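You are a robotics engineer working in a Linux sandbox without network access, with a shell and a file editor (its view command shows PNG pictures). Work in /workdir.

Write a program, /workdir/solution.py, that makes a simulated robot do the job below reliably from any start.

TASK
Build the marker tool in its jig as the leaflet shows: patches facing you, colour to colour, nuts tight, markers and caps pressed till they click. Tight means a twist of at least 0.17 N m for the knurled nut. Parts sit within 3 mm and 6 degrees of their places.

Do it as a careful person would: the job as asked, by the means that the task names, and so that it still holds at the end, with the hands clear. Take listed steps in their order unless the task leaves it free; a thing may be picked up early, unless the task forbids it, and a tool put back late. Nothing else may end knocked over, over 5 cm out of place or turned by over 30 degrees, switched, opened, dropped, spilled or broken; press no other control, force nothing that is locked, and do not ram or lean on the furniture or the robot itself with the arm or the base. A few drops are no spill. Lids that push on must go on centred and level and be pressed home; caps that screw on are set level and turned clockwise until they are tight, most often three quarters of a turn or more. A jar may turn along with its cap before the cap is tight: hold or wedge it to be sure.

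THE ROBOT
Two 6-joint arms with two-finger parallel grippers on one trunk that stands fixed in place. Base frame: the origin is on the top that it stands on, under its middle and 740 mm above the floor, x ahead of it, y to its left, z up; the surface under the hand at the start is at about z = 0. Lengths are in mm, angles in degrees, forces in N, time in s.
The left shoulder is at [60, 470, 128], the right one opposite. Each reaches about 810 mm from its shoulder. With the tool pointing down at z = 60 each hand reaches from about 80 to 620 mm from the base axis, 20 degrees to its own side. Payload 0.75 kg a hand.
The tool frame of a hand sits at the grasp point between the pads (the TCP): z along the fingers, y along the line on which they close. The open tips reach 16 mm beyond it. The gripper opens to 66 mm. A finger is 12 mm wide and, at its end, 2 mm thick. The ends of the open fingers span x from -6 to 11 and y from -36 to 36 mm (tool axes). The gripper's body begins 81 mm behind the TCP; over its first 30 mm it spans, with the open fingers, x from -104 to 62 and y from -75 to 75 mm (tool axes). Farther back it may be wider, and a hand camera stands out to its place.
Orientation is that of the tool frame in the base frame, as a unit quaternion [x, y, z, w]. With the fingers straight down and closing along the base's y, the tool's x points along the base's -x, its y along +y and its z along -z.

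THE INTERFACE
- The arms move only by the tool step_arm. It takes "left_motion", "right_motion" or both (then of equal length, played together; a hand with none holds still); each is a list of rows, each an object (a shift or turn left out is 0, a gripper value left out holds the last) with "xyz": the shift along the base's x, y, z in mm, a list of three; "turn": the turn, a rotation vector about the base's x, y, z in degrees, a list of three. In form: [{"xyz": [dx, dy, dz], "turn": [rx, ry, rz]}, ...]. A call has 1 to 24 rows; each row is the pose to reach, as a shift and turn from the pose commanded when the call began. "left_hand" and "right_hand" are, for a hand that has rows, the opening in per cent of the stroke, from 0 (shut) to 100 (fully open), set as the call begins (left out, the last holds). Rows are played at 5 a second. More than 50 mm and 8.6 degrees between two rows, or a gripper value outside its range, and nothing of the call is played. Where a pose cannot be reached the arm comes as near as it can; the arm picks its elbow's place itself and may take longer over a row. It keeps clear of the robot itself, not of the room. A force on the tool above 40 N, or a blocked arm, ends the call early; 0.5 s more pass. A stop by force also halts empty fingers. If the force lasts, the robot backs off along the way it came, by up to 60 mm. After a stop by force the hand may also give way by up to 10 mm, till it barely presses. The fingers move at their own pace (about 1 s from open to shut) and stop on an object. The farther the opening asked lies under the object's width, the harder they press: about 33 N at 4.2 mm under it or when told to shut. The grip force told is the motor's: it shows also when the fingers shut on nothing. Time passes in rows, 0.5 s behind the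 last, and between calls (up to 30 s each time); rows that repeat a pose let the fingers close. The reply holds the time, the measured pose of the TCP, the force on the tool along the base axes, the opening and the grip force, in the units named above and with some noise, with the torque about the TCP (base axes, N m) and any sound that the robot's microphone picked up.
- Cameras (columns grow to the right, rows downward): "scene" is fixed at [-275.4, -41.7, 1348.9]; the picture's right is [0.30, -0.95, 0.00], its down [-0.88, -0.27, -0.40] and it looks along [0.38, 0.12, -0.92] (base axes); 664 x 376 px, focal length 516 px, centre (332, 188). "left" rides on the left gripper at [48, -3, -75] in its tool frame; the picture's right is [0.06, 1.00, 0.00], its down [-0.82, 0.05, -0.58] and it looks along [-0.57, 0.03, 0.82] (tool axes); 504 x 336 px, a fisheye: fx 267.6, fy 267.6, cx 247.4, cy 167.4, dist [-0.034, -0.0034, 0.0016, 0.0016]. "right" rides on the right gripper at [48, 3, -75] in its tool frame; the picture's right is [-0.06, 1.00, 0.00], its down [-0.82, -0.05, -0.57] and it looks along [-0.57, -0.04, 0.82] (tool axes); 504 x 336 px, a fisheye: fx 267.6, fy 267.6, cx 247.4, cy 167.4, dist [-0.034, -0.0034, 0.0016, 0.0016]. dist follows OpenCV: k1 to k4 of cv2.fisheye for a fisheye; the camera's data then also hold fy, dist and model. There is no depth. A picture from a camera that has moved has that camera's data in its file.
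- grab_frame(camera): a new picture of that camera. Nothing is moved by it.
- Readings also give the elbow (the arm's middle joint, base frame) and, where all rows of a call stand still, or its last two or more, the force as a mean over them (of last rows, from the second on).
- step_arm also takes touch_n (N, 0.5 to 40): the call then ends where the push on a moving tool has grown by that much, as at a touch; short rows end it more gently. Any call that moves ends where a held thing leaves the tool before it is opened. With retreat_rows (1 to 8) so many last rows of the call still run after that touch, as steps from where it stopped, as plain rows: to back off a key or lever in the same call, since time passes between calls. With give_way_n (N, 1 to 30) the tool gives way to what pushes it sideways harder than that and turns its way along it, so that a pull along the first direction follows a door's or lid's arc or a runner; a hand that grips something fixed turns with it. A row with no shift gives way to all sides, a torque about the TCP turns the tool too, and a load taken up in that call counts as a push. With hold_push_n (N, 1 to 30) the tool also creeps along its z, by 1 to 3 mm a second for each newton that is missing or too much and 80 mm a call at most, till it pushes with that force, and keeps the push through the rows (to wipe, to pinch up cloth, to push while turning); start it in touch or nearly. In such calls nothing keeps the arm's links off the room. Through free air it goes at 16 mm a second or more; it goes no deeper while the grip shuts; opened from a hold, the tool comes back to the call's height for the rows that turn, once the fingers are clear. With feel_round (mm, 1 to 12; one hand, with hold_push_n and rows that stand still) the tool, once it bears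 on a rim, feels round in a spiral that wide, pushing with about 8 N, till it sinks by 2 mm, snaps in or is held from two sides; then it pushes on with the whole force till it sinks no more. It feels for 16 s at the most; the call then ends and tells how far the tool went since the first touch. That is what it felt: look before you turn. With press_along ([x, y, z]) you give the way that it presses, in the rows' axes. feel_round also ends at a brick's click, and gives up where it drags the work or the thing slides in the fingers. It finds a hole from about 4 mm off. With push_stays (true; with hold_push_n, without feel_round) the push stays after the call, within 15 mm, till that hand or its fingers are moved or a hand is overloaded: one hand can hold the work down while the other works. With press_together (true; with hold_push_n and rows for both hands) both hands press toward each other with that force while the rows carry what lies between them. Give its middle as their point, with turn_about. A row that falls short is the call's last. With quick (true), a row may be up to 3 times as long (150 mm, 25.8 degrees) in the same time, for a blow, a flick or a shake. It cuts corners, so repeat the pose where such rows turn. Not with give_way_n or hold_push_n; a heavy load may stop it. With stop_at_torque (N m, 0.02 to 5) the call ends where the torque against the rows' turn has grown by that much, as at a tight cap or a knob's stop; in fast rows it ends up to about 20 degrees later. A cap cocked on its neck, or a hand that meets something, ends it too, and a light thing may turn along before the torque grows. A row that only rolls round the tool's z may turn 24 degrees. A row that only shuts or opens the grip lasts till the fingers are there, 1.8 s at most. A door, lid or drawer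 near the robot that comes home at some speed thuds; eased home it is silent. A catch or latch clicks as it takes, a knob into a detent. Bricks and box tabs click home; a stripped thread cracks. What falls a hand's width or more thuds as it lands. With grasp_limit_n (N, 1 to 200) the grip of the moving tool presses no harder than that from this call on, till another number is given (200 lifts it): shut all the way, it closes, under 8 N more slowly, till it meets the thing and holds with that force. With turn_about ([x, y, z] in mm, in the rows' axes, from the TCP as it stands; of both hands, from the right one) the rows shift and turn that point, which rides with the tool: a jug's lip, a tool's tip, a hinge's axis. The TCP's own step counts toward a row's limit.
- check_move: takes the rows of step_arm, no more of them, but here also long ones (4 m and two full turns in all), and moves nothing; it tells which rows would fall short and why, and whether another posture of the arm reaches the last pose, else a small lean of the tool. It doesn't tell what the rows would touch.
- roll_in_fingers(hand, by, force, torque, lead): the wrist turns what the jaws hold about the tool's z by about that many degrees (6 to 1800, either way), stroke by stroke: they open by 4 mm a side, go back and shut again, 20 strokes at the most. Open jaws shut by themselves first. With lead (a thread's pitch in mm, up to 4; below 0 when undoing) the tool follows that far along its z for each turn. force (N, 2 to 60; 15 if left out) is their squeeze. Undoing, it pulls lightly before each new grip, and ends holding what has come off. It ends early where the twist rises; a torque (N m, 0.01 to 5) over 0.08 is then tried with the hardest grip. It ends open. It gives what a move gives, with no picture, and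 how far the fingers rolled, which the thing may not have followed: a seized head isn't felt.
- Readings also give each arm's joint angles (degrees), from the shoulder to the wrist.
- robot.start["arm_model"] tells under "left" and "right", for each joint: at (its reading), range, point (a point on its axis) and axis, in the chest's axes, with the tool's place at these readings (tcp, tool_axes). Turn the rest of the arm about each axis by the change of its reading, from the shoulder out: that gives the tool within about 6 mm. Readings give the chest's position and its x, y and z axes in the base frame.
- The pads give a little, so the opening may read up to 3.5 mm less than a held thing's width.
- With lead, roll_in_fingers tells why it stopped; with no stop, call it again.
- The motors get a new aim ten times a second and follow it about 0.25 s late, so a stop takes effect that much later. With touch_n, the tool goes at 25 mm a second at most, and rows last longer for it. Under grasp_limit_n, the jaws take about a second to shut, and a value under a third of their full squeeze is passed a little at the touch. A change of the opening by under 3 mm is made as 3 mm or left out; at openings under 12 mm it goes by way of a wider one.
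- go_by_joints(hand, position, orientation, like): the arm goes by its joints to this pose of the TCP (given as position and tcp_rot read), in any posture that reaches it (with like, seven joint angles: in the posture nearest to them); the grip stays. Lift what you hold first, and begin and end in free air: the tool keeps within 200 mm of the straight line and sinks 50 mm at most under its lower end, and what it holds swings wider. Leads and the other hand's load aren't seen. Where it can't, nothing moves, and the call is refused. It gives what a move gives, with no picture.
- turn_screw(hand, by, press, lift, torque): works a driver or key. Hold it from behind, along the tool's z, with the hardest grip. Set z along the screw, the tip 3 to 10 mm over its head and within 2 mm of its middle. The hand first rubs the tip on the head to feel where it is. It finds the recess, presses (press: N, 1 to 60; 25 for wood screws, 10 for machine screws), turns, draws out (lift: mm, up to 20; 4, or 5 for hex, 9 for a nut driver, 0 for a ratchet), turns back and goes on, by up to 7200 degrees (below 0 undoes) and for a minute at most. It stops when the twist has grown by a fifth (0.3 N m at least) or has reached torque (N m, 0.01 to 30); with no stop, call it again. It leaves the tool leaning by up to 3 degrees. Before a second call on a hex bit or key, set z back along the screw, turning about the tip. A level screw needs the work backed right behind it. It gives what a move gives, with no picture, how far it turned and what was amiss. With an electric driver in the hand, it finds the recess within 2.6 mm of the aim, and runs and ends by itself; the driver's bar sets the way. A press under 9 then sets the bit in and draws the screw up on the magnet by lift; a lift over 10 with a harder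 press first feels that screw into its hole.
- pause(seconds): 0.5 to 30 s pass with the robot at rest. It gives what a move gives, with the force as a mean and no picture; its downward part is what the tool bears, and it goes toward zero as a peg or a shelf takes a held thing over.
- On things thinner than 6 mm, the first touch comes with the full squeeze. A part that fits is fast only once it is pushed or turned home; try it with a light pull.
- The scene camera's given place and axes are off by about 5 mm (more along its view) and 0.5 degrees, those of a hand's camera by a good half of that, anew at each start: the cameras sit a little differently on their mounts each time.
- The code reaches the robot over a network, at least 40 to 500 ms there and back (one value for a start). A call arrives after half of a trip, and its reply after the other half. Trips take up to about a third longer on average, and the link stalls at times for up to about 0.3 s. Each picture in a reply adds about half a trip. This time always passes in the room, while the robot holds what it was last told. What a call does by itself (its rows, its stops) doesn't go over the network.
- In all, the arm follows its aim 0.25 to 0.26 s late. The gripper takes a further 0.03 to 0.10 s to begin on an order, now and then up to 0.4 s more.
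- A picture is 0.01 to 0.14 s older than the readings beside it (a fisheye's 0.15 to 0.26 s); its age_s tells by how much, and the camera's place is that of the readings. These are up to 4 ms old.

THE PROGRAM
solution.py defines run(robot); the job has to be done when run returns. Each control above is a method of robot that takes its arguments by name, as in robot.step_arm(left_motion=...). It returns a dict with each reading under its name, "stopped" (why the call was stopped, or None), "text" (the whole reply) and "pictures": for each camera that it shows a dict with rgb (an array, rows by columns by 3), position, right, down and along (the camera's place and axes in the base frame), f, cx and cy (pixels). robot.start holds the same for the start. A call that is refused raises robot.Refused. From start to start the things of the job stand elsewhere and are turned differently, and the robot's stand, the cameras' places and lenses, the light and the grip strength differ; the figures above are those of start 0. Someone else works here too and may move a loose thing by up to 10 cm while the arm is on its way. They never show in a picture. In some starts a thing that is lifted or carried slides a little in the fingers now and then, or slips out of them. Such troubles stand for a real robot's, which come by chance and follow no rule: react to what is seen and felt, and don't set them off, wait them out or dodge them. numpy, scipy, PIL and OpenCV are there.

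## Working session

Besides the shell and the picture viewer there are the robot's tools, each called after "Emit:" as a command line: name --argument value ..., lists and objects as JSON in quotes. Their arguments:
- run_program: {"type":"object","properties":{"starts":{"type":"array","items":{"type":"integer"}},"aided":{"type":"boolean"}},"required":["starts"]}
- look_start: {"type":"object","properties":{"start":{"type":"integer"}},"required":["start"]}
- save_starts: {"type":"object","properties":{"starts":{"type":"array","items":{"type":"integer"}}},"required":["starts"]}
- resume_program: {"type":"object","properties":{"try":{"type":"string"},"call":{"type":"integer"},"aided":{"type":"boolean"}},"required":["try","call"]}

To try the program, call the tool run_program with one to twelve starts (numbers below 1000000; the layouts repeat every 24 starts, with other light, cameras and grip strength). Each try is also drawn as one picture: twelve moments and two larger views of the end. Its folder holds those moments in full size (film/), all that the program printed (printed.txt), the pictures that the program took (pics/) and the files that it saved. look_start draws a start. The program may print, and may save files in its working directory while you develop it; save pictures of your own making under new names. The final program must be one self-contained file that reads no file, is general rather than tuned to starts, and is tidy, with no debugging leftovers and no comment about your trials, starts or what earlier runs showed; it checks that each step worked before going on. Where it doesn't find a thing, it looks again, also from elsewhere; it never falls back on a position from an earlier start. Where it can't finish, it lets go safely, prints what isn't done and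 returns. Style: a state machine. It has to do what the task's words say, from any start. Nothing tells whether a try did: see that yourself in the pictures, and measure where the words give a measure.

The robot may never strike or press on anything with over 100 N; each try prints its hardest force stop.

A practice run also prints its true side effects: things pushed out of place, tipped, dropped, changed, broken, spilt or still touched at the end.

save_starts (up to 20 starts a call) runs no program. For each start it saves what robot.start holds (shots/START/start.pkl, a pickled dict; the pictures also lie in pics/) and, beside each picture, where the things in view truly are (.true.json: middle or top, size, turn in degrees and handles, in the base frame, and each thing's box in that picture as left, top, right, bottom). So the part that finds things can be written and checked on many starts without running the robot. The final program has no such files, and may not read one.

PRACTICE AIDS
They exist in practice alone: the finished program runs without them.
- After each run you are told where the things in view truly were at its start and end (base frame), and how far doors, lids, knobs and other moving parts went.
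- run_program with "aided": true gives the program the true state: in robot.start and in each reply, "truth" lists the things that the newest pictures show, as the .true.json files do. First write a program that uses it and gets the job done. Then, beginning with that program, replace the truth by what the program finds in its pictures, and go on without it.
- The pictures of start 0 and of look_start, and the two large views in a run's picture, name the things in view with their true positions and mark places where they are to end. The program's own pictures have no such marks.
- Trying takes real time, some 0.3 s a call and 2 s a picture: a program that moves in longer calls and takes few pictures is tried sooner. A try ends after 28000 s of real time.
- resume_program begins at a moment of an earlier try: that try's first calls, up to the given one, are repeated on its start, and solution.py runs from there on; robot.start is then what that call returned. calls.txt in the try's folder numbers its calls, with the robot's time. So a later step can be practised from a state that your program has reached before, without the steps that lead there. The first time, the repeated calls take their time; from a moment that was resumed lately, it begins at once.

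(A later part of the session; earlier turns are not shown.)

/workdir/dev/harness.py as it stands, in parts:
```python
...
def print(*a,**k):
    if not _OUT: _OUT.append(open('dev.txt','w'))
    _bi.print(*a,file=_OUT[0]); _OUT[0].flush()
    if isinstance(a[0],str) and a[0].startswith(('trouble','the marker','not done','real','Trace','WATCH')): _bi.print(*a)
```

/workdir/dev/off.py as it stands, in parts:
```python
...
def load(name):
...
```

Emit:
run_program --starts '[336,338,340,342,344,346,348,350,353,355,357,359]'

```text
start 336: the program ran to its end; ended at 1712 s after 975 calls; force stops 0; side effects: none; picture: runs/072_start336/film.png
truly, at the start (base frame, mm): tool housing middle [371.0, 185.0, 49.0], turned -38.0 degrees; retaining plate middle [347.0, 407.0, 21.0], turned -103.0 degrees; coil spring middle [458.0, 439.0, 15.0], turned 84.0 degrees; orange plunger middle [114.0, 226.0, 25.0], turned -125.0 degrees; coil spring middle [138.0, 169.0, 15.0], turned 105.0 degrees; purple plunger middle [80.0, 184.0, 25.0], turned 4.0 degrees; coil spring middle [437.0, 308.0, 15.0], turned 117.0 degrees; teal plunger middle [196.0, 422.0, 25.0], turned -99.0 degrees; orange marker middle [393.0, -55.0, 69.0], turned 83.0 degrees; orange marker cap middle [153.0, 15.0, 8.0], turned 56.0 degrees; purple marker middle [386.0, -107.0, 69.0], turned 83.0 degrees; purple marker cap middle [212.0, 181.0, 18.0], turned -14.0 degrees; teal marker middle [399.0, -4.0, 69.0], turned 83.0 degrees; teal marker cap middle [62.0, -86.0, 8.0], turned -102.0 degrees; knurled nut middle [238.0, -160.0, 8.0], turned -166.0 degrees; knurled nut middle [366.0, -189.0, 8.0], turned -94.0 degrees
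truly, at the end (base frame, mm): tool housing middle [220.0, 165.0, 59.0], turned -90.0 degrees; retaining plate middle [219.0, 165.0, 95.0], turned 90.0 degrees; orange plunger middle [219.0, 196.0, 81.0], turned -124.0 degrees; purple plunger middle [219.0, 165.0, 81.0], turned 33.0 degrees; teal plunger middle [219.0, 135.0, 81.0], turned -168.0 degrees; orange marker middle [219.0, 195.0, 127.0], turned 30.0 degrees; orange marker cap middle [219.0, 195.0, 175.0], turned 75.0 degrees; purple marker middle [219.0, 165.0, 127.0], turned 0.0 degrees; purple marker cap middle [219.0, 165.0, 175.0], turned -54.0 degrees; teal marker middle [219.0, 135.0, 127.0], turned 75.0 degrees; teal marker cap middle [219.0, 135.0, 175.0], turned 0.0 degrees; knurled nut middle [220.0, 99.0, 108.0], turned 124.0 degrees; knurled nut middle [220.0, 231.0, 108.0], turned -70.0 degrees; peg board middle [317.0, 414.0, 10.0], turned -103.0 degrees; contour slice middle [275.0, -360.0, 31.0], turned -91.0 degrees; contour slice middle [385.0, -360.0, 43.0], turned -89.0 degrees
trouble: the spring does not go in
trouble: the plate does not go in
trouble: the plate does not go in
trouble: the plate does not go in
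trouble: the plate does not go in
trouble: the plate does not go in
trouble: the plate does not go in
trouble: the right arm was stopped: stopped in row 11 (right hand): the held thing left the tool; the commanded pose is now the measured one
trouble: the nut is not where it was
trouble: the purple cap is not where it was thought to be
trouble: the purple cap does not go in
the marker tool is built

start 338: the program ran to its end; ended at 1343 s after 667 calls; force stops 0; side effects: none; picture: runs/072_start338/film.png
truly, at the start (base frame, mm): tool housing middle [402.0, 161.0, 49.0], turned 169.0 degrees; retaining plate middle [393.0, 430.0, 21.0], turned -67.0 degrees; coil spring middle [171.0, 155.0, 15.0], turned 155.0 degrees; orange plunger middle [528.0, 539.0, 25.0], turned 155.0 degrees; coil spring middle [173.0, 358.0, 15.0], turned 122.0 degrees; purple plunger middle [120.0, 267.0, 25.0], turned 130.0 degrees; coil spring middle [516.0, 466.0, 15.0], turned 14.0 degrees; teal plunger middle [439.0, 243.0, 25.0], turned -77.0 degrees; orange marker middle [405.0, -19.0, 69.0], turned 96.0 degrees; orange marker cap middle [258.0, -62.0, 8.0], turned 118.0 degrees; purple marker middle [411.0, -70.0, 69.0], turned 96.0 degrees; purple marker cap middle [308.0, 66.0, 8.0], turned -36.0 degrees; teal marker middle [399.0, 33.0, 69.0], turned 96.0 degrees; teal marker cap middle [105.0, 3.0, 8.0], turned 72.0 degrees; knurled nut middle [204.0, 58.0, 8.0], turned -116.0 degrees; knurled nut middle [430.0, -145.0, 8.0], turned 127.0 degrees
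truly, at the end (base frame, mm): tool housing middle [270.0, 215.0, 59.0], turned -90.0 degrees; retaining plate middle [270.0, 215.0, 95.0], turned -90.0 degrees; orange plunger middle [270.0, 245.0, 81.0], turned 76.0 degrees; purple plunger middle [270.0, 214.0, 81.0], turned 116.0 degrees; teal plunger middle [270.0, 185.0, 81.0], turned -136.0 degrees; orange marker middle [270.0, 245.0, 127.0], turned 75.0 degrees; orange marker cap middle [270.0, 245.0, 175.0], turned 53.0 degrees; purple marker middle [270.0, 214.0, 127.0], turned 61.0 degrees; purple marker cap middle [270.0, 214.0, 175.0], turned 111.0 degrees; teal marker middle [270.0, 185.0, 127.0], turned 90.0 degrees; teal marker cap middle [270.0, 185.0, 175.0], turned -147.0 degrees; knurled nut middle [270.0, 281.0, 108.0], turned -132.0 degrees; knurled nut middle [270.0, 149.0, 108.0], turned -133.0 degrees; peg board middle [365.0, 418.0, 10.0], turned -67.0 degrees; clamp bar middle [368.0, -541.0, 8.0], turned -91.0 degrees; contour slice middle [325.0, -310.0, 31.0], turned -91.0 degrees
the marker tool is built

start 340: the program ran to its end; ended at 1655 s after 787 calls; force stops 0; side effects: none; picture: runs/072_start340/film.png
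truly, at the start (base frame, mm): tool housing middle [109.0, 228.0, 49.0], turned 86.0 degrees; retaining plate middle [305.0, 416.0, 21.0], turned -101.0 degrees; coil spring middle [396.0, 266.0, 15.0], turned 88.0 degrees; orange plunger middle [178.0, 40.0, 25.0], turned 145.0 degrees; coil spring middle [258.0, 173.0, 25.0], turned -133.0 degrees; purple plunger middle [347.0, 94.0, 25.0], turned 100.0 degrees; coil spring middle [40.0, 265.0, 15.0], turned 154.0 degrees; teal plunger middle [398.0, 179.0, 25.0], turned -136.0 degrees; orange marker middle [253.0, -139.0, 69.0], turned 85.0 degrees; orange marker cap middle [369.0, -83.0, 8.0], turned 59.0 degrees; purple marker middle [249.0, -191.0, 69.0], turned 85.0 degrees; purple marker cap middle [301.0, -153.0, 8.0], turned -28.0 degrees; teal marker middle [258.0, -88.0, 69.0], turned 85.0 degrees; teal marker cap middle [506.0, -104.0, 8.0], turned -175.0 degrees; knurled nut middle [293.0, 257.0, 8.0], turned 59.0 degrees; knurled nut middle [108.0, 17.0, 8.0], turned 75.0 degrees
truly, at the end (base frame, mm): tool housing middle [220.0, 165.0, 59.0], turned -90.0 degrees; retaining plate middle [219.0, 166.0, 95.0], turned 90.0 degrees; orange plunger middle [220.0, 195.0, 81.0], turned 144.0 degrees; purple plunger middle [221.0, 165.0, 81.0], turned 53.0 degrees; orange marker middle [241.0, -187.0, 69.0], turned 96.0 degrees; orange marker cap middle [369.0, -83.0, 8.0], turned 59.0 degrees; purple marker middle [226.0, -231.0, 69.0], turned 92.0 degrees; purple marker cap middle [301.0, -153.0, 8.0], turned -28.0 degrees; teal marker middle [220.0, 136.0, 127.0], turned 89.0 degrees; teal marker cap middle [506.0, -104.0, 8.0], turned -175.0 degrees; knurled nut middle [220.0, 231.0, 108.0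], turned -45.0 degrees; knurled nut middle [220.0, 99.0, 108.0], turned 2.0 degrees; contour slice middle [275.0, -360.0, 31.0], turned -91.0 degrees; peg board middle [275.0, 422.0, 10.0], turned -101.0 degrees; contour slice middle [385.0, -360.0, 43.0], turned -89.0 degrees; clamp bar middle [318.0, -591.0, 8.0], turned -91.0 degrees
trouble: the spring does not go in
trouble: the spring does not go in
trouble: the spring does not go in
trouble: the plate does not go in
trouble: the purple marker is not where it was
trouble: the purple marker is not where it was
trouble: the purple marker was not found
trouble: the purple marker was not found
trouble: the purple marker was not found
trouble: the purple marker was not found
not done: purple marker, orange marker, teal cap, purple cap, orange cap

start 342: the program ran to its end; ended at 1388 s after 778 calls; force stops 0; side effects: none; picture: runs/072_start342/film.png
truly, at the start (base frame, mm): tool housing middle [389.0, 203.0, 49.0], turned 162.0 degrees; retaining plate middle [346.0, 455.0, 21.0], turned -90.0 degrees; coil spring middle [457.0, 531.0, 15.0], turned 92.0 degrees; orange plunger middle [415.0, 63.0, 25.0], turned 130.0 degrees; coil spring middle [348.0, 305.0, 15.0], turned -84.0 degrees; purple plunger middle [506.0, 502.0, 25.0], turned -117.0 degrees; coil spring middle [148.0, 342.0, 15.0], turned -1.0 degrees; teal plunger middle [431.0, 430.0, 25.0], turned -66.0 degrees; orange marker middle [407.0, -69.0, 69.0], turned 104.0 degrees; orange marker cap middle [231.0, 2.0, 8.0], turned -98.0 degrees; purple marker middle [420.0, -120.0, 69.0], turned 104.0 degrees; purple marker cap middle [166.0, -76.0, 8.0], turned 23.0 degrees; teal marker middle [395.0, -19.0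, 69.0], turned 104.0 degrees; teal marker cap middle [72.0, 124.0, 8.0], turned -125.0 degrees; knurled nut middle [174.0, 210.0, 8.0], turned -11.0 degrees; knurled nut middle [149.0, 99.0, 8.0], turned 35.0 degrees
truly, at the end (base frame, mm): tool housing middle [270.0, 215.0, 59.0], turned -90.0 degrees; retaining plate middle [271.0, 214.0, 95.0], turned -90.0 degrees; orange plunger middle [271.0, 244.0, 81.0], turned -12.0 degrees; purple plunger middle [270.0, 214.0, 81.0], turned 155.0 degrees; teal plunger middle [271.0, 184.0, 81.0], turned -160.0 degrees; orange marker middle [271.0, 244.0, 127.0], turned 104.0 degrees; orange marker cap middle [271.0, 244.0, 175.0], turned 135.0 degrees; purple marker middle [270.0, 214.0, 127.0], turned -14.0 degrees; purple marker cap middle [270.0, 214.0, 175.0], turned 74.0 degrees; teal marker middle [271.0, 184.0, 127.0], turned 104.0 degrees; teal marker cap middle [271.0, 184.0, 175.0], turned -119.0 degrees; knurled nut middle [270.0, 149.0, 108.0], turned 25.0 degrees; knurled nut middle [270.0, 281.0, 108.0], turned 30.0 degrees; peg board middle [315.0, 455.0, 10.0], turned -90.0 degrees; clamp bar middle [368.0, -541.0, 8.0], turned -91.0 degrees; contour slice middle [325.0, -310.0, 31.0], turned -91.0 degrees
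trouble: the spring does not go in
the marker tool is built

start 344: the program ran to its end; ended at 1622 s after 831 calls; force stops 0; side effects: none; picture: runs/072_start344/film.png
truly, at the start (base frame, mm): tool housing middle [373.0, 93.0, 49.0], turned -21.0 degrees; retaining plate middle [260.0, 454.0, 21.0], turned -62.0 degrees; coil spring middle [289.0, 303.0, 15.0], turned 97.0 degrees; orange plunger middle [493.0, 127.0, 25.0], turned 153.0 degrees; coil spring middle [272.0, 200.0, 25.0], turned -87.0 degrees; purple plunger middle [492.0, 317.0, 25.0], turned -1.0 degrees; coil spring middle [226.0, 222.0, 25.0], turned -5.0 degrees; teal plunger middle [415.0, 359.0, 25.0], turned -27.0 degrees; orange marker middle [383.0, -86.0, 69.0], turned 75.0 degrees; orange marker cap middle [181.0, 12.0, 8.0], turned 176.0 degrees; purple marker middle [370.0, -136.0, 69.0], turned 75.0 degrees; purple marker cap middle [470.0, 204.0, 8.0], turned 144.0 degrees; teal marker middle [397.0, -36.0, 69.0], turned 75.0 degrees; teal marker cap middle [451.0, -28.0, 8.0], turned -25.0 degrees; knurled nut middle [197.0, 144.0, 8.0], turned -77.0 degrees; knurled nut middle [129.0, 124.0, 8.0], turned -96.0 degrees
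truly, at the end (base frame, mm): tool housing middle [270.0, 165.0, 59.0], turned -90.0 degrees; retaining plate middle [270.0, 165.0, 95.0], turned -90.0 degrees; orange plunger middle [270.0, 194.0, 81.0], turned -162.0 degrees; purple plunger middle [270.0, 165.0, 81.0], turned 1.0 degrees; teal plunger middle [270.0, 134.0, 81.0], turned -103.0 degrees; orange marker middle [270.0, 194.0, 127.0], turned 46.0 degrees; orange marker cap middle [270.0, 194.0, 175.0], turned 45.0 degrees; purple marker middle [270.0, 165.0, 127.0], turned -14.0 degrees; purple marker cap middle [270.0, 165.0, 175.0], turned -60.0 degrees; teal marker middle [270.0, 134.0, 127.0], turned 75.0 degrees; teal marker cap middle [270.0, 134.0, 175.0], turned 47.0 degrees; knurled nut middle [270.0, 99.0, 108.0], turned -46.0 degrees; knurled nut middle [270.0, 231.0, 108.0], turned -133.0 degrees; contour slice middle [325.0, -360.0, 31.0], turned -91.0 degrees; peg board middle [233.0, 439.0, 10.0], turned -62.0 degrees; thumb nut middle [235.0, -350.0, 8.0], turned 90.0 degrees
trouble: the purple plunger does not go in
trouble: the purple marker is not where it was
trouble: the teal cap is not where it was thought to be
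trouble: the purple cap is not where it was thought to be
the marker tool is built

start 346: the program ran to its end; ended at 1378 s after 791 calls; force stops 0; side effects: none; picture: runs/072_start346/film.png
truly, at the start (base frame, mm): tool housing middle [129.0, 220.0, 49.0], turned 85.0 degrees; retaining plate middle [253.0, 444.0, 21.0], turned -64.0 degrees; coil spring middle [463.0, 528.0, 15.0], turned -76.0 degrees; orange plunger middle [361.0, 69.0, 25.0], turned -170.0 degrees; coil spring middle [388.0, 306.0, 15.0], turned 165.0 degrees; purple plunger middle [380.0, 250.0, 25.0], turned 37.0 degrees; coil spring middle [255.0, 196.0, 25.0], turned 168.0 degrees; teal plunger middle [408.0, 486.0, 25.0], turned -169.0 degrees; orange marker middle [433.0, -61.0, 69.0], turned 91.0 degrees; orange marker cap middle [236.0, -225.0, 8.0], turned 179.0 degrees; purple marker middle [434.0, -113.0, 69.0], turned 91.0 degrees; purple marker cap middle [300.0, 5.0, 8.0], turned -165.0 degrees; teal marker middle [432.0, -9.0, 69.0], turned 91.0 degrees; teal marker cap middle [234.0, -33.0, 8.0], turned 142.0 degrees; knurled nut middle [394.0, 118.0, 8.0], turned 76.0 degrees; knurled nut middle [116.0, -82.0, 8.0], turned 159.0 degrees
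truly, at the end (base frame, mm): tool housing middle [270.0, 165.0, 59.0], turned -90.0 degrees; retaining plate middle [269.0, 164.0, 95.0], turned -90.0 degrees; orange plunger middle [270.0, 195.0, 81.0], turned 106.0 degrees; purple plunger middle [270.0, 164.0, 81.0], turned -17.0 degrees; teal plunger middle [270.0, 135.0, 81.0], turned 138.0 degrees; orange marker middle [270.0, 195.0, 127.0], turned 61.0 degrees; orange marker cap middle [270.0, 195.0, 175.0], turned 73.0 degrees; purple marker middle [270.0, 164.0, 127.0], turned 1.0 degrees; purple marker cap middle [270.0, 164.0, 175.0], turned -122.0 degrees; teal marker middle [270.0, 135.0, 127.0], turned 91.0 degrees; teal marker cap middle [270.0, 135.0, 175.0], turned -134.0 degrees; knurled nut middle [270.0, 99.0, 108.0], turned -49.0 degrees; knurled nut middle [270.0, 231.0, 108.0], turned 79.0 degrees; contour slice middle [325.0, -360.0, 31.0], turned -91.0 degrees; peg board middle [225.0, 430.0, 10.0], turned -64.0 degrees; thumb nut middle [235.0, -350.0, 8.0], turned 90.0 degrees
trouble: the nut does not go onto its stud
trouble: the nut does not go onto its stud
trouble: the nut does not go onto its stud
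trouble: the left arm was stopped: stopped in row 24 (left hand): the held thing left the tool; the commanded pose is now the measured one
trouble: the nut is not in its place
trouble: the purple cap is not where it was thought to be
trouble: the orange cap does not go in
the marker tool is built

start 348: the program ran to its end; ended at 1463 s after 804 calls; force stops 0; side effects: none; picture: runs/072_start348/film.png
truly, at the start (base frame, mm): tool housing middle [334.0, 108.0, 49.0], turned -87.0 degrees; retaining plate middle [251.0, 372.0, 21.0], turned -95.0 degrees; coil spring middle [181.0, 501.0, 15.0], turned -14.0 degrees; orange plunger middle [416.0, 8.0, 25.0], turned -58.0 degrees; coil spring middle [228.0, 206.0, 25.0], turned -110.0 degrees; purple plunger middle [374.0, 276.0, 25.0], turned 12.0 degrees; coil spring middle [314.0, 228.0, 15.0], turned -117.0 degrees; teal plunger middle [388.0, 552.0, 25.0], turned -152.0 degrees; orange marker middle [324.0, -116.0, 69.0], turned 93.0 degrees; orange marker cap middle [298.0, -175.0, 16.0], turned -88.0 degrees; purple marker middle [326.0, -168.0, 69.0], turned 93.0 degrees; purple marker cap middle [417.0, 80.0, 8.0], turned 29.0 degrees; teal marker middle [321.0, -64.0, 69.0], turned 93.0 degrees; teal marker cap middle [117.0, -127.0, 8.0], turned 169.0 degrees; knurled nut middle [430.0, -106.0, 8.0], turned 143.0 degrees; knurled nut middle [489.0, -152.0, 8.0], turned -85.0 degrees
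truly, at the end (base frame, mm): tool housing middle [220.0, 164.0, 59.0], turned -90.0 degrees; retaining plate middle [220.0, 164.0, 95.0], turned -90.0 degrees; orange plunger middle [219.0, 195.0, 81.0], turned -102.0 degrees; purple plunger middle [219.0, 164.0, 81.0], turned -54.0 degrees; teal plunger middle [219.0, 135.0, 81.0], turned 179.0 degrees; orange marker middle [219.0, 195.0, 127.0], turned 45.0 degrees; orange marker cap middle [219.0, 195.0, 175.0], turned 74.0 degrees; purple marker middle [219.0, 164.0, 127.0], turned -14.0 degrees; purple marker cap middle [219.0, 164.0, 175.0], turned 60.0 degrees; teal marker middle [219.0, 135.0, 127.0], turned 91.0 degrees; teal marker cap middle [219.0, 135.0, 175.0], turned -1.0 degrees; knurled nut middle [220.0, 231.0, 108.0], turned 85.0 degrees; knurled nut middle [220.0, 99.0, 108.0], turned -104.0 degrees; contour slice middle [275.0, -360.0, 31.0], turned -91.0 degrees; contour slice middle [385.0, -360.0, 43.0], turned -89.0 degrees; peg board middle [220.0, 375.0, 10.0], turned -95.0 degrees
trouble: the nut is not where it was
the marker tool is built

start 350: the program ran to its end; ended at 952 s after 332 calls; force stops 0; side effects: none; picture: runs/072_start350/film.png
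truly, at the start (base frame, mm): tool housing middle [141.0, 165.0, 49.0], turned -83.0 degrees; retaining plate middle [365.0, 463.0, 21.0], turned -86.0 degrees; coil spring middle [473.0, 418.0, 15.0], turned -120.0 degrees; orange plunger middle [345.0, 146.0, 25.0], turned -173.0 degrees; coil spring middle [121.0, 363.0, 15.0], turned -3.0 degrees; purple plunger middle [336.0, 269.0, 25.0], turned 151.0 degrees; coil spring middle [114.0, 281.0, 15.0], turned 100.0 degrees; teal plunger middle [400.0, 217.0, 25.0], turned 85.0 degrees; orange marker middle [371.0, -74.0, 69.0], turned 101.0 degrees; orange marker cap middle [40.0, 93.0, 8.0], turned 167.0 degrees; purple marker middle [380.0, -125.0, 69.0], turned 101.0 degrees; purple marker cap middle [457.0, 310.0, 8.0], turned -148.0 degrees; teal marker middle [361.0, -23.0, 69.0], turned 101.0 degrees; teal marker cap middle [461.0, -16.0, 8.0], turned 140.0 degrees; knurled nut middle [577.0, -105.0, 8.0], turned 70.0 degrees; knurled nut middle [332.0, 55.0, 8.0], turned -145.0 degrees
truly, at the end (base frame, mm): tool housing middle [270.0, 215.0, 59.0], turned -90.0 degrees; retaining plate middle [365.0, 463.0, 21.0], turned -86.0 degrees; orange plunger middle [345.0, 146.0, 25.0], turned -173.0 degrees; coil spring middle [121.0, 363.0, 15.0], turned -3.0 degrees; purple plunger middle [336.0, 269.0, 25.0], turned 151.0 degrees; teal plunger middle [400.0, 217.0, 25.0], turned 85.0 degrees; orange marker middle [371.0, -74.0, 69.0], turned 101.0 degrees; orange marker cap middle [40.0, 93.0, 8.0], turned 167.0 degrees; purple marker middle [380.0, -125.0, 69.0], turned 101.0 degrees; purple marker cap middle [457.0, 310.0, 8.0], turned -148.0 degrees; teal marker middle [361.0, -23.0, 69.0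], turned 101.0 degrees; teal marker cap middle [461.0, -16.0, 8.0], turned 140.0 degrees; knurled nut middle [577.0, -105.0, 8.0], turned 70.0 degrees; knurled nut middle [332.0, 55.0, 8.0], turned -145.0 degrees; peg board middle [334.0, 461.0, 10.0], turned -86.0 degrees; clamp bar middle [368.0, -541.0, 8.0], turned -91.0 degrees
trouble: the spring is not where it was
trouble: the spring does not go in
trouble: there is no way to take the spring
trouble: there is no way to take the spring
trouble: there is no way to take the spring
trouble: there is no way to take the spring
trouble: there is no way to take the spring
trouble: there is no way to take the spring
trouble: there is no way to take the spring
trouble: there is no way to take the spring
trouble: there is no way to take the spring
trouble: there is no way to take the spring
not done: spring, teal plunger, purple plunger, orange plunger, plate, nut, nut, teal marker, purple marker, orange marker, teal cap, purple cap, orange cap

start 353: the program ran to its end; ended at 1658 s after 993 calls; force stops 0; side effects: none; picture: runs/072_start353/film.png
truly, at the start (base frame, mm): tool housing middle [441.0, 215.0, 49.0], turned -120.0 degrees; retaining plate middle [373.0, 469.0, 21.0], turned -93.0 degrees; coil spring middle [321.0, 592.0, 10.0], turned 171.0 degrees; orange plunger middle [197.0, 368.0, 25.0], turned 25.0 degrees; coil spring middle [236.0, 223.0, 25.0], turned 85.0 degrees; purple plunger middle [452.0, 434.0, 25.0], turned -41.0 degrees; coil spring middle [173.0, 258.0, 15.0], turned 54.0 degrees; teal plunger middle [328.0, 310.0, 25.0], turned -48.0 degrees; orange marker middle [395.0, -30.0, 69.0], turned 90.0 degrees; orange marker cap middle [113.0,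 174.0, 8.0], turned -47.0 degrees; purple marker middle [395.0, -82.0, 69.0], turned 90.0 degrees; purple marker cap middle [394.0, -153.0, 8.0], turned 32.0 degrees; teal marker middle [395.0, 22.0, 69.0], turned 90.0 degrees; teal marker cap middle [363.0, 140.0, 8.0], turned 42.0 degrees; knurled nut middle [213.0, -65.0, 8.0], turned -39.0 degrees; knurled nut middle [260.0, 73.0, 8.0], turned -75.0 degrees
truly, at the end (base frame, mm): tool housing middle [270.0, 215.0, 59.0], turned -90.0 degrees; retaining plate middle [270.0, 215.0, 95.0], turned 90.0 degrees; orange marker middle [395.0, -29.0, 69.0], turned 85.0 degrees; orange marker cap middle [113.0, 174.0, 8.0], turned -47.0 degrees; purple marker middle [348.0, -38.0, 14.0], turned -160.0 degrees; purple marker cap middle [394.0, -153.0, 8.0], turned 32.0 degrees; teal marker middle [271.0, 184.0, 127.0], turned 91.0 degrees; teal marker cap middle [363.0, 140.0, 8.0], turned 42.0 degrees; knurled nut middle [270.0, 149.0, 108.0], turned -124.0 degrees; knurled nut middle [270.0, 281.0, 108.0], turned -134.0 degrees; peg board middle [342.0, 470.0, 10.0], turned -93.0 degrees; clamp bar middle [368.0, -541.0, 8.0], turned -91.0 degrees; contour slice middle [325.0, -310.0, 31.0], turned -91.0 degrees; clamp bar middle [416.0, -549.0, 8.0], turned -89.0 degrees; spacer block middle [470.0, -445.0, 8.0], turned -2.0 degrees; contour slice middle [435.0, -310.0, 43.0], turned -89.0 degrees
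trouble: the spring is not where it was
trouble: the spring does not go in
trouble: the spring does not go in
trouble: the spring does not go in
trouble: the purple marker does not go in
trouble: the purple marker does not go in
trouble: the purple marker does not go in
trouble: the purple marker does not go in
trouble: the purple marker does not go in
trouble: the purple marker does not go in
trouble: the purple marker does not go in
trouble: the purple marker does not go in
trouble: the purple marker does not go in
trouble: the purple marker does not go in
trouble: the purple marker does not go in
trouble: the purple marker does not go in
trouble: the purple marker does not go in
trouble: the purple marker does not go in
trouble: the purple marker does not go in
trouble: the purple marker does not go in
trouble: the purple marker does not go in
trouble: the purple marker does not go in
trouble: the purple marker does not go in
trouble: the purple marker does not go in
trouble: the purple marker does not go in
trouble: the purple marker does not go in
trouble: the purple marker does not go in
trouble: the purple marker does not go in
trouble: the purple marker does not go in
trouble: the purple marker does not go in
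trouble: the purple marker does not go in
trouble: the purple marker does not go in
not done: purple marker, orange marker, teal cap, purple cap, orange cap

start 355: the program ran to its end; ended at 1189 s after 741 calls; force stops 0; side effects: none; picture: runs/072_start355/film.png
truly, at the start (base frame, mm): tool housing middle [368.0, 206.0, 49.0], turned -38.0 degrees; retaining plate middle [312.0, 497.0, 21.0], turned -88.0 degrees; coil spring middle [193.0, 495.0, 10.0], turned 87.0 degrees; orange plunger middle [157.0, 275.0, 25.0], turned 104.0 degrees; coil spring middle [417.0, 457.0, 15.0], turned 174.0 degrees; purple plunger middle [372.0, 315.0, 25.0], turned -138.0 degrees; coil spring middle [492.0, 497.0, 15.0], turned -133.0 degrees; teal plunger middle [182.0, 417.0, 25.0], turned 27.0 degrees; orange marker middle [418.0, -76.0, 69.0], turned 74.0 degrees; orange marker cap middle [372.0, 76.0, 8.0], turned -20.0 degrees; purple marker middle [404.0, -126.0, 69.0], turned 74.0 degrees; purple marker cap middle [107.0, 155.0, 8.0], turned -159.0 degrees; teal marker middle [433.0, -26.0, 69.0], turned 74.0 degrees; teal marker cap middle [165.0, 100.0, 8.0], turned -32.0 degrees; knurled nut middle [229.0, -99.0, 8.0], turned 116.0 degrees; knurled nut middle [247.0, -46.0, 8.0], turned -99.0 degrees
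truly, at the end (base frame, mm): tool housing middle [270.0, 214.0, 59.0], turned -90.0 degrees; retaining plate middle [270.0, 215.0, 95.0], turned -90.0 degrees; orange plunger middle [271.0, 244.0, 81.0], turned 76.0 degrees; purple plunger middle [271.0, 215.0, 81.0], turned 146.0 degrees; teal plunger middle [270.0, 185.0, 81.0], turned -46.0 degrees; orange marker middle [271.0, 244.0, 127.0], turned 76.0 degrees; orange marker cap middle [271.0, 244.0, 175.0], turned 136.0 degrees; purple marker middle [271.0, 215.0, 127.0], turned -14.0 degrees; purple marker cap middle [271.0, 215.0, 175.0], turned 75.0 degrees; teal marker middle [270.0, 185.0, 127.0], turned 60.0 degrees; teal marker cap middle [270.0, 185.0, 175.0], turned -151.0 degrees; knurled nut middle [270.0, 149.0, 108.0], turned 38.0 degrees; knurled nut middle [270.0, 281.0, 108.0], turned -106.0 degrees; peg board middle [281.0, 495.0, 10.0], turned -88.0 degrees; clamp bar middle [368.0, -541.0, 8.0], turned -91.0 degrees; contour slice middle [325.0, -310.0, 31.0], turned -91.0 degrees
the marker tool is built

start 357: the program ran to its end; ended at 1501 s after 934 calls; force stops 0; side effects: none; picture: runs/072_start357/film.png
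truly, at the start (base frame, mm): tool housing middle [306.0, 169.0, 49.0], turned 122.0 degrees; retaining plate middle [296.0, 405.0, 21.0], turned -90.0 degrees; coil spring middle [154.0, 188.0, 10.0], turned 86.0 degrees; orange plunger middle [356.0, 486.0, 25.0], turned 37.0 degrees; coil spring middle [63.0, 188.0, 15.0], turned -150.0 degrees; purple plunger middle [365.0, 425.0, 25.0], turned -79.0 degrees; coil spring middle [360.0, 315.0, 15.0], turned 29.0 degrees; teal plunger middle [77.0, 281.0, 25.0], turned 57.0 degrees; orange marker middle [319.0, -90.0, 69.0], turned 55.0 degrees; orange marker cap middle [362.0, 37.0, 8.0], turned -123.0 degrees; purple marker middle [289.0, -132.0, 69.0], turned 55.0 degrees; purple marker cap middle [98.0, 190.0, 8.0], turned 141.0 degrees; teal marker middle [349.0, -48.0, 69.0], turned 55.0 degrees; teal marker cap middle [264.0, -194.0, 8.0], turned 22.0 degrees; knurled nut middle [113.0, 87.0, 8.0], turned 63.0 degrees; knurled nut middle [76.0, -57.0, 8.0], turned -175.0 degrees
truly, at the end (base frame, mm): tool housing middle [220.0, 165.0, 59.0], turned -90.0 degrees; retaining plate middle [220.0, 165.0, 95.0], turned -90.0 degrees; orange plunger middle [219.0, 195.0, 81.0], turned -16.0 degrees; purple plunger middle [220.0, 164.0, 81.0], turned -123.0 degrees; teal plunger middle [220.0, 135.0, 81.0], turned 60.0 degrees; orange marker middle [219.0, 195.0, 127.0], turned 2.0 degrees; orange marker cap middle [219.0, 195.0, 175.0], turned 74.0 degrees; purple marker middle [220.0, 164.0, 127.0], turned 0.0 degrees; purple marker cap middle [220.0, 164.0, 175.0], turned -149.0 degrees; teal marker middle [220.0, 135.0, 127.0], turned 75.0 degrees; teal marker cap middle [220.0, 135.0, 175.0],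 turned 46.0 degrees; knurled nut middle [220.0, 231.0, 108.0], turned -21.0 degrees; knurled nut middle [220.0, 99.0, 108.0], turned -63.0 degrees; contour slice middle [275.0, -360.0, 31.0], turned -91.0 degrees; contour slice middle [385.0, -360.0, 43.0], turned -89.0 degrees; peg board middle [265.0, 405.0, 10.0], turned -90.0 degrees
trouble: the plate does not go in
trouble: the plate does not go in
trouble: the plate does not go in
trouble: the plate does not go in
trouble: the plate does not go in
trouble: the plate does not go in
trouble: the plate does not go in
trouble: the plate does not go in
trouble: the purple cap is not where it was thought to be
trouble: the orange cap does not go in
trouble: the orange cap does not go in
the marker tool is built

start 359: the program ran to its end; ended at 1264 s after 759 calls; force stops 0; side effects: none; picture: runs/072_start359/film.png
truly, at the start (base frame, mm): tool housing middle [315.0, 189.0, 49.0], turned 98.0 degrees; retaining plate middle [348.0, 437.0, 21.0], turned -78.0 degrees; coil spring middle [300.0, 450.0, 23.0], turned 116.0 degrees; orange plunger middle [419.0, 299.0, 25.0], turned -145.0 degrees; coil spring middle [53.0, 257.0, 15.0], turned -93.0 degrees; purple plunger middle [53.0, 313.0, 25.0], turned 80.0 degrees; coil spring middle [427.0, 102.0, 15.0], turned 131.0 degrees; teal plunger middle [374.0, 69.0, 25.0], turned -21.0 degrees; orange marker middle [377.0, -75.0, 69.0], turned 100.0 degrees; orange marker cap middle [170.0, 18.0, 8.0], turned -68.0 degrees; purple marker middle [385.0, -126.0, 69.0], turned 100.0 degrees; purple marker cap middle [307.0, 48.0, 8.0], turned -60.0 degrees; teal marker middle [368.0, -23.0, 69.0], turned 100.0 degrees; teal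 marker cap middle [398.0, 232.0, 8.0], turned 21.0 degrees; knurled nut middle [54.0, -174.0, 8.0], turned -16.0 degrees; knurled nut middle [67.0, 199.0, 8.0], turned 40.0 degrees
truly, at the end (base frame, mm): tool housing middle [220.0, 165.0, 59.0], turned -90.0 degrees; retaining plate middle [220.0, 164.0, 95.0], turned -90.0 degrees; orange plunger middle [220.0, 195.0, 81.0], turned 170.0 degrees; purple plunger middle [220.0, 164.0, 81.0], turned -136.0 degrees; teal plunger middle [220.0, 134.0, 81.0], turned -157.0 degrees; orange marker middle [220.0, 195.0, 127.0], turned 60.0 degrees; orange marker cap middle [220.0, 195.0, 175.0], turned 79.0 degrees; purple marker middle [220.0, 164.0, 127.0], turned 1.0 degrees; purple marker cap middle [220.0, 164.0, 175.0], turned 92.0 degrees; teal marker middle [220.0, 134.0, 127.0], turned 90.0 degrees; teal marker cap middle [220.0, 134.0, 175.0], turned -160.0 degrees; knurled nut middle [220.0, 231.0, 108.0], turned -137.0 degrees; knurled nut middle [220.0, 99.0, 108.0], turned 15.0 degrees; contour slice middle [275.0, -360.0, 31.0], turned -91.0 degrees; peg board middle [318.0, 431.0, 10.0], turned -78.0 degrees; contour slice middle [385.0, -360.0, 43.0], turned -89.0 degrees
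trouble: the spring does not go in
trouble: the teal cap does not go in
the marker tool is built
```

View /workdir/runs/072_start340/film.png

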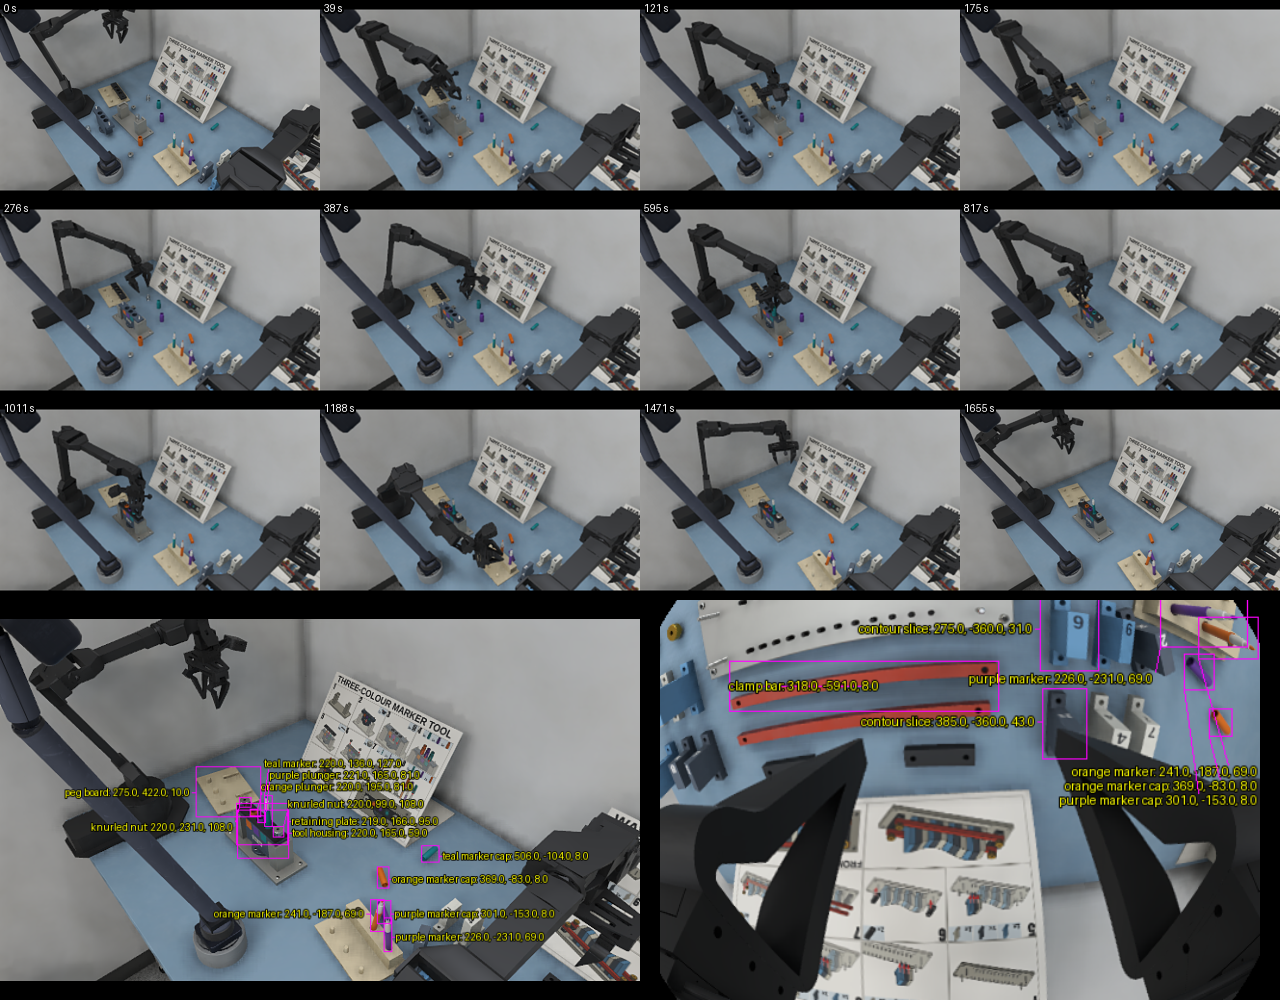

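View /workdir/runs/072_start350/film.png

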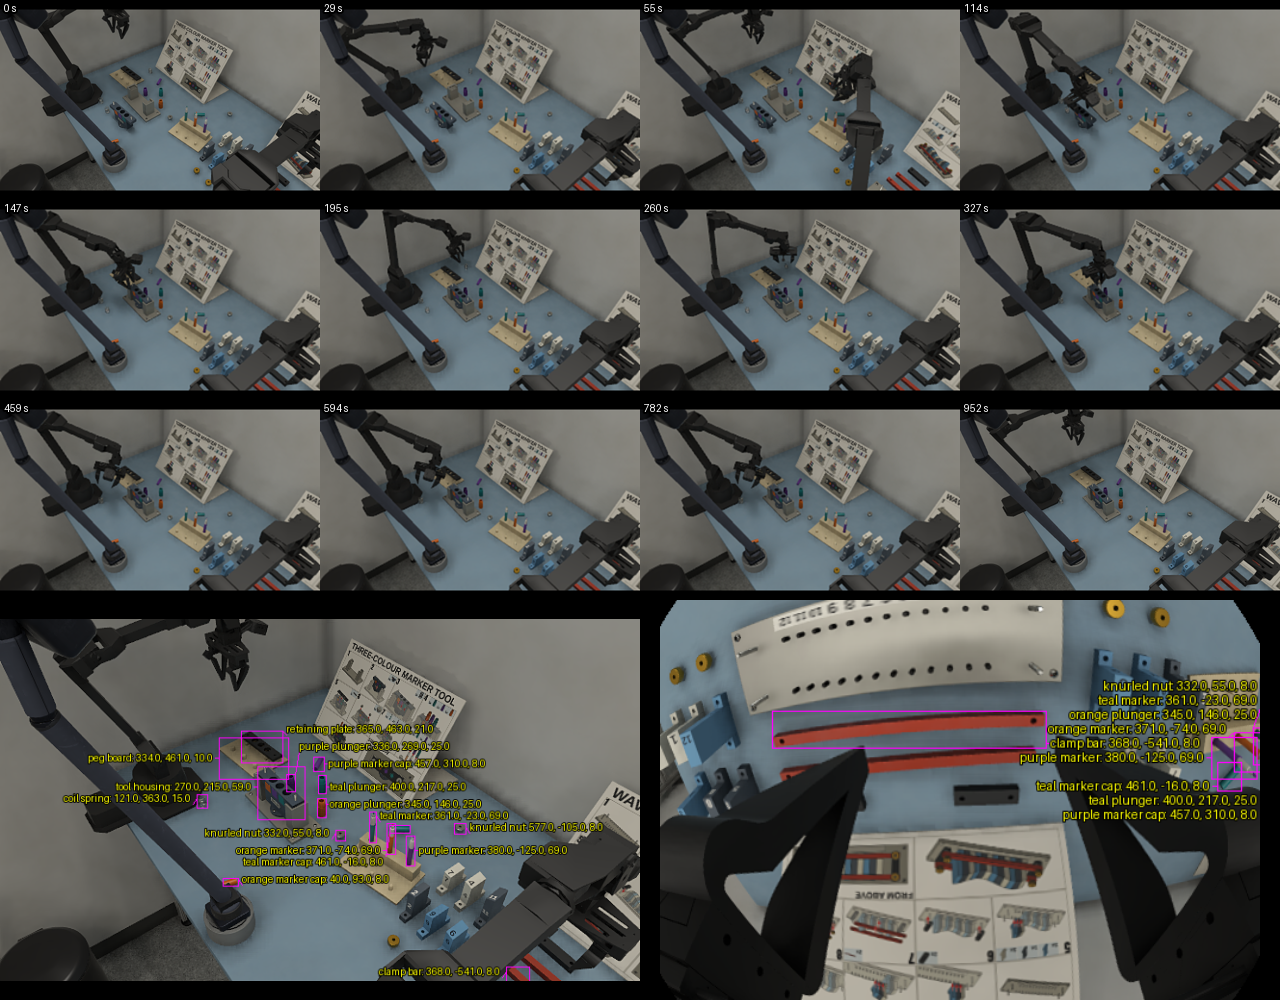

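View /workdir/runs/072_start353/film.png

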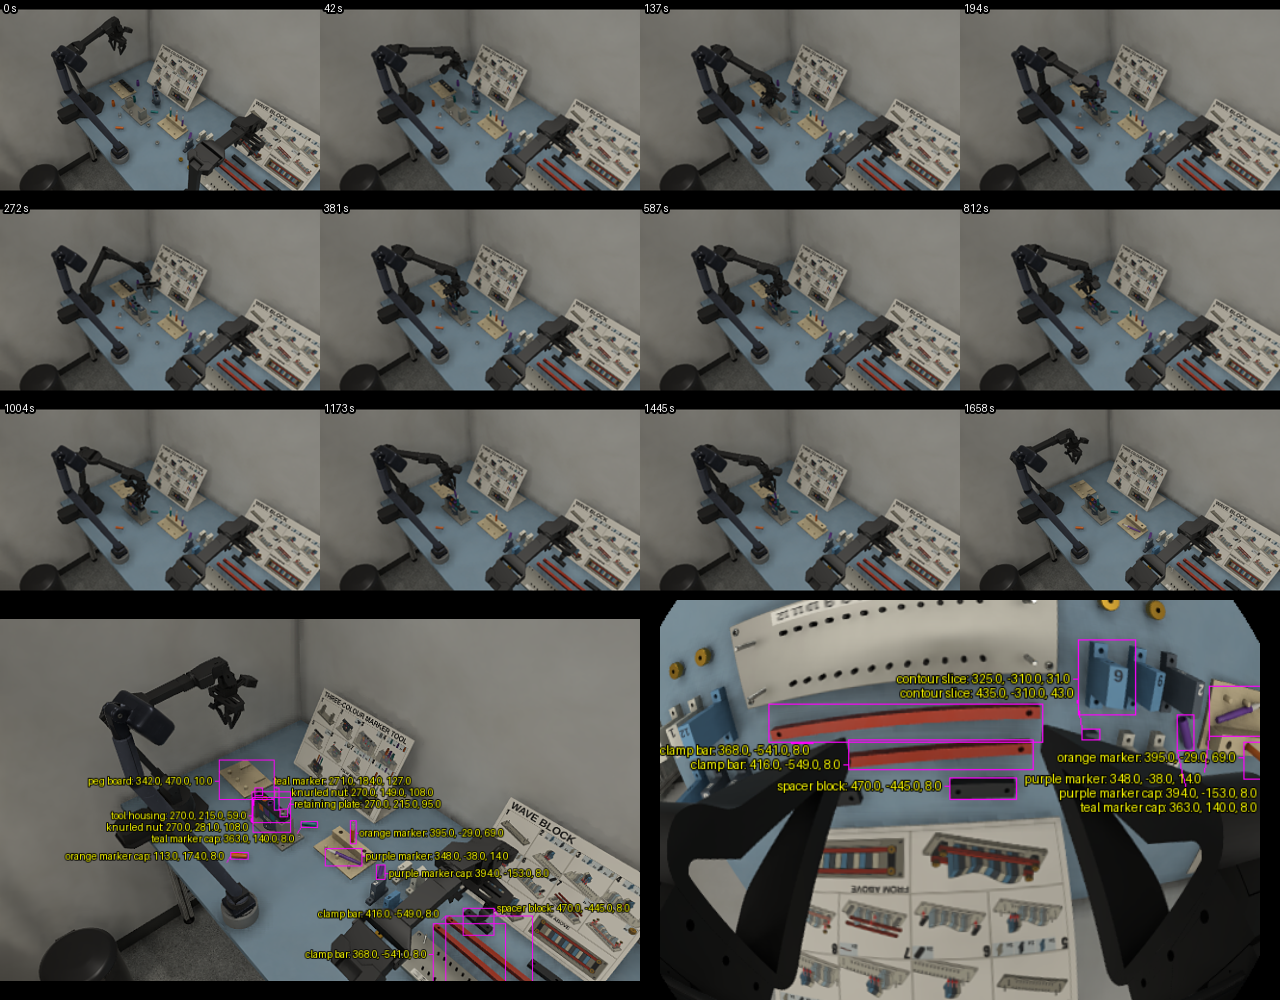

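```bash
cd /workdir; nproc; for s in 340 350 353; do ls runs/072_start$s; ls runs/072_start$s/pics | wc -l; done; sed -n 1,5p runs/072_start340/calls.txt | cut -c1-300; cat dev/harness.py; cat dev/x12.py; cat dev/build.py
```

```text
2
calls.txt
film
film.png
pics
printed.txt
solution.py
458
calls.txt
film
film.png
pics
printed.txt
solution.py
238
calls.txt
film
film.png
pics
printed.txt
solution.py
438
1 1.4 s step_arm
2 2.4 s go_by_joints
3 4.9 s step_arm
4 5.9 s go_by_joints
5 6.2 s grab_frame


# ---- development harness
import pickle as _pk, time as _tm, threading as _th, os as _os, sys as _sys, faulthandler as _fh, traceback as _tb, io as _io
np.set_printoptions(suppress=True,precision=2,linewidth=170)
class _Rec:
    def __init__(s,robot):
        s._r=robot; s.start=robot.start; s.Refused=robot.Refused; s.log=[]; s.truth=robot.start.get('truth'); s.first=0; s.cell=None; s.time=0
    def __getattr__(s,name):
        if name.startswith('_'): raise AttributeError(name)
        def f(**k):
            r=getattr(s._r,name)(**k); s.truth=r.get('truth',s.truth); s.time=r.get('time_s',s.time); d=dict(r)
            if s.cell is not None: d['_arms']=[dict(aim_q=a.aim_q.copy(),fix=a.fix.copy(),hold=a.hold,load=str(a.load)) for a in s.cell.arms]
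            s.log.append((name,k,d)); return r
        return f
    def save(s):
        _pk.dump(dict(start=s.start,log=s.log,first=s.first),open('log.pkl','wb'))
class _P(_pk.Pickler):
    def persistent_id(s,o):
        if isinstance(o,_Rec): return 'robot'
        if isinstance(o,Shape):
            for k,v in SHAPES.items():
                if v is o: return 'shape:'+k
        if isinstance(o,dict) and any(isinstance(k,tuple) or k in('open','chroma') for k in o) and all(isinstance(v,(np.ndarray,tuple)) for v in o.values()): return 'cache'
        if isinstance(o,type) and o.__module__==Thing.__module__: return 'class:'+o.__name__
class _U(_pk.Unpickler):
    def persistent_load(s,k):
        return s.robot if k=='robot' else {} if k=='cache' else SHAPES[k[6:]] if k.startswith('shape:') else globals()[k[6:]]
def _keep(R,obj,note=''):
    n=R.first+len(R.log); _P(open('state%d.pkl'%n,'wb')).dump(obj); print('[%d t=%.0f] %s'%(n,R.time,note))
def _restore(R,run,n):
    u=_U(open('/workdir/runs/%s/state%d.pkl'%(run,n),'rb')); u.robot=R; R.first=n; o=u.load()
    c=o[0] if isinstance(o,tuple) else getattr(o,'cell',o); R.cell=c
    for a in c.arms:
        a.astray=bool(np.any(a.astray)); was=a.read[:3,3]; a.take(R.start)
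        if norm(was-a.read[:3,3])>3: print('REPLAY DIVERGED',a.side,was,a.read[:3,3]); a.forget_aim()
    return o
_run0=run
def run(robot):
    R=_Rec(robot); t0=_tm.time()
    def dog():
        _tm.sleep(_LIMIT); print('WATCHDOG'); _sys.stdout.flush(); _fh.dump_traceback(); R.save(); _os._exit(3)
    _th.Thread(target=dog,daemon=True).start()
    try: _run0(R)
    except Exception: print(_tb.format_exc()[-1500:])
    finally:
        R.save(); print('real %.0f s cpu %.0f s'%(_tm.time()-t0,_tm.process_time()))
import builtins as _bi
_OUT=[]
def print(*a,**k):
    if not _OUT: _OUT.append(open('dev.txt','w'))
    _bi.print(*a,file=_OUT[0]); _OUT[0].flush()
    if isinstance(a[0],str) and a[0].startswith(('trouble','the marker','not done','real','Trace','WATCH')): _bi.print(*a)
_LIMIT=2600
def _STOP(job,where=None): return False
def run(robot):
    job=Job(robot); robot.cell=job.cell; job.run()
import sys,glob
src=''.join(open(f).read() for f in sorted(glob.glob('/workdir/src/*.py')))
extra=''.join(open('/workdir/dev/'+f).read() for f in sys.argv[1:])
open('/workdir/solution.py','w').write(src+'\n'+extra+open('/workdir/dev/harness.py').read())
compile(open('/workdir/solution.py').read(),'s','exec')
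```

```bash
cd /workdir; ls runs/072_start353/pics | grep png | tail -100 | tr '\n' ' '; python3 - <<'EOF'
import cv2,glob,numpy as np,json
fs=sorted(glob.glob('/workdir/runs/072_start353/pics/*left.png'))
sel=fs[-64:-54]+fs[-30:-28]
print(sel)
ims=[]
for f in sel:
    i=cv2.imread(f); i=(255*np.clip(i*1.7/255,0,1)**0.75).astype(np.uint8)[40:260,140:360]; i=cv2.resize(i,None,fx=2,fy=2,interpolation=cv2.INTER_CUBIC); cv2.putText(i,f.split('/')[-1],(5,15),0,0.5,(0,255,255),1); ims.append(i)
cv2.imwrite('/workdir/v/a.png',np.vstack([np.hstack(ims[k:k+4]) for k in(0,4,8)]))
print(json.load(open(sel[0][:-4]+'.json')))
EOF
ls -d runs/0[67]*_start{302,326,278,254,230} runs/0[67]*_start{305,329,281,257} 2>/dev/null
```

```text
424_left.png 430_left.png 433_left.png 435_left.png 444_left.png 448_left.png 450_left.png 454_left.png 458_left.png 460_left.png 462_left.png 475_left.png 478_left.png 480_left.png 485_left.png 488_left.png 490_left.png 500_left.png 506_left.png 512_left.png 518_left.png 524_left.png 531_left.png 539_left.png 545_left.png 553_left.png 567_left.png 570_left.png 572_left.png 578_left.png 581_left.png 583_left.png 591_left.png 599_left.png 605_left.png 612_left.png 618_left.png 623_left.png 630_left.png 637_left.png 654_left.png 657_left.png 659_left.png 668_left.png 671_left.png 673_left.png 684_left.png 686_left.png 688_left.png 696_left.png 702_left.png 705_left.png 718_left.png 720_left.png 729_left.png 731_left.png 742_left.png 744_left.png 755_left.png 757_left.png 766_left.png 768_left.png 777_left.png 779_left.png 786_left.png 788_left.png 804_left.png 806_left.png 815_left.png 817_left.png 827_left.png 829_left.png 837_left.png 839_left.png 846_left.png 849_left.png 858_left.png 860_left.png 871_left.png 873_left.png 884_left.png 886_left.png 897_left.png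 899_left.png 908_left.png 910_left.png 922_left.png 924_left.png 933_left.png 935_left.png 946_left.png 948_left.png 958_left.png 962_left.png 971_left.png 973_left.png 982_left.png 985_left.png 994_left.png 999_left.png ['/workdir/runs/072_start353/pics/618_left.png', '/workdir/runs/072_start353/pics/623_left.png', '/workdir/runs/072_start353/pics/630_left.png', '/workdir/runs/072_start353/pics/637_left.png', '/workdir/runs/072_start353/pics/654_left.png', '/workdir/runs/072_start353/pics/657_left.png', '/workdir/runs/072_start353/pics/659_left.png', '/workdir/runs/072_start353/pics/668_left.png', '/workdir/runs/072_start353/pics/671_left.png', '/workdir/runs/072_start353/pics/673_left.png', '/workdir/runs/072_start353/pics/827_left.png', '/workdir/runs/072_start353/pics/829_left.png']
{'position': [307.6, 119.8, 205.1], 'right': [-0.5462, -0.8374, 0.0223], 'down': [-0.6838, 0.4611, 0.5655], 'along': [-0.4838, 0.2935, -0.8245], 'f': 267.6, 'cx': 247.4, 'cy': 167.4, 'fy': 267.6, 'dist': [-0.034, -0.0034, 0.0016, 0.0016], 'model': 'fisheye', 'age_s': 0.246}
runs/066_start254
runs/068_start302
runs/068_start305
runs/071_start302
runs/071_start305
```

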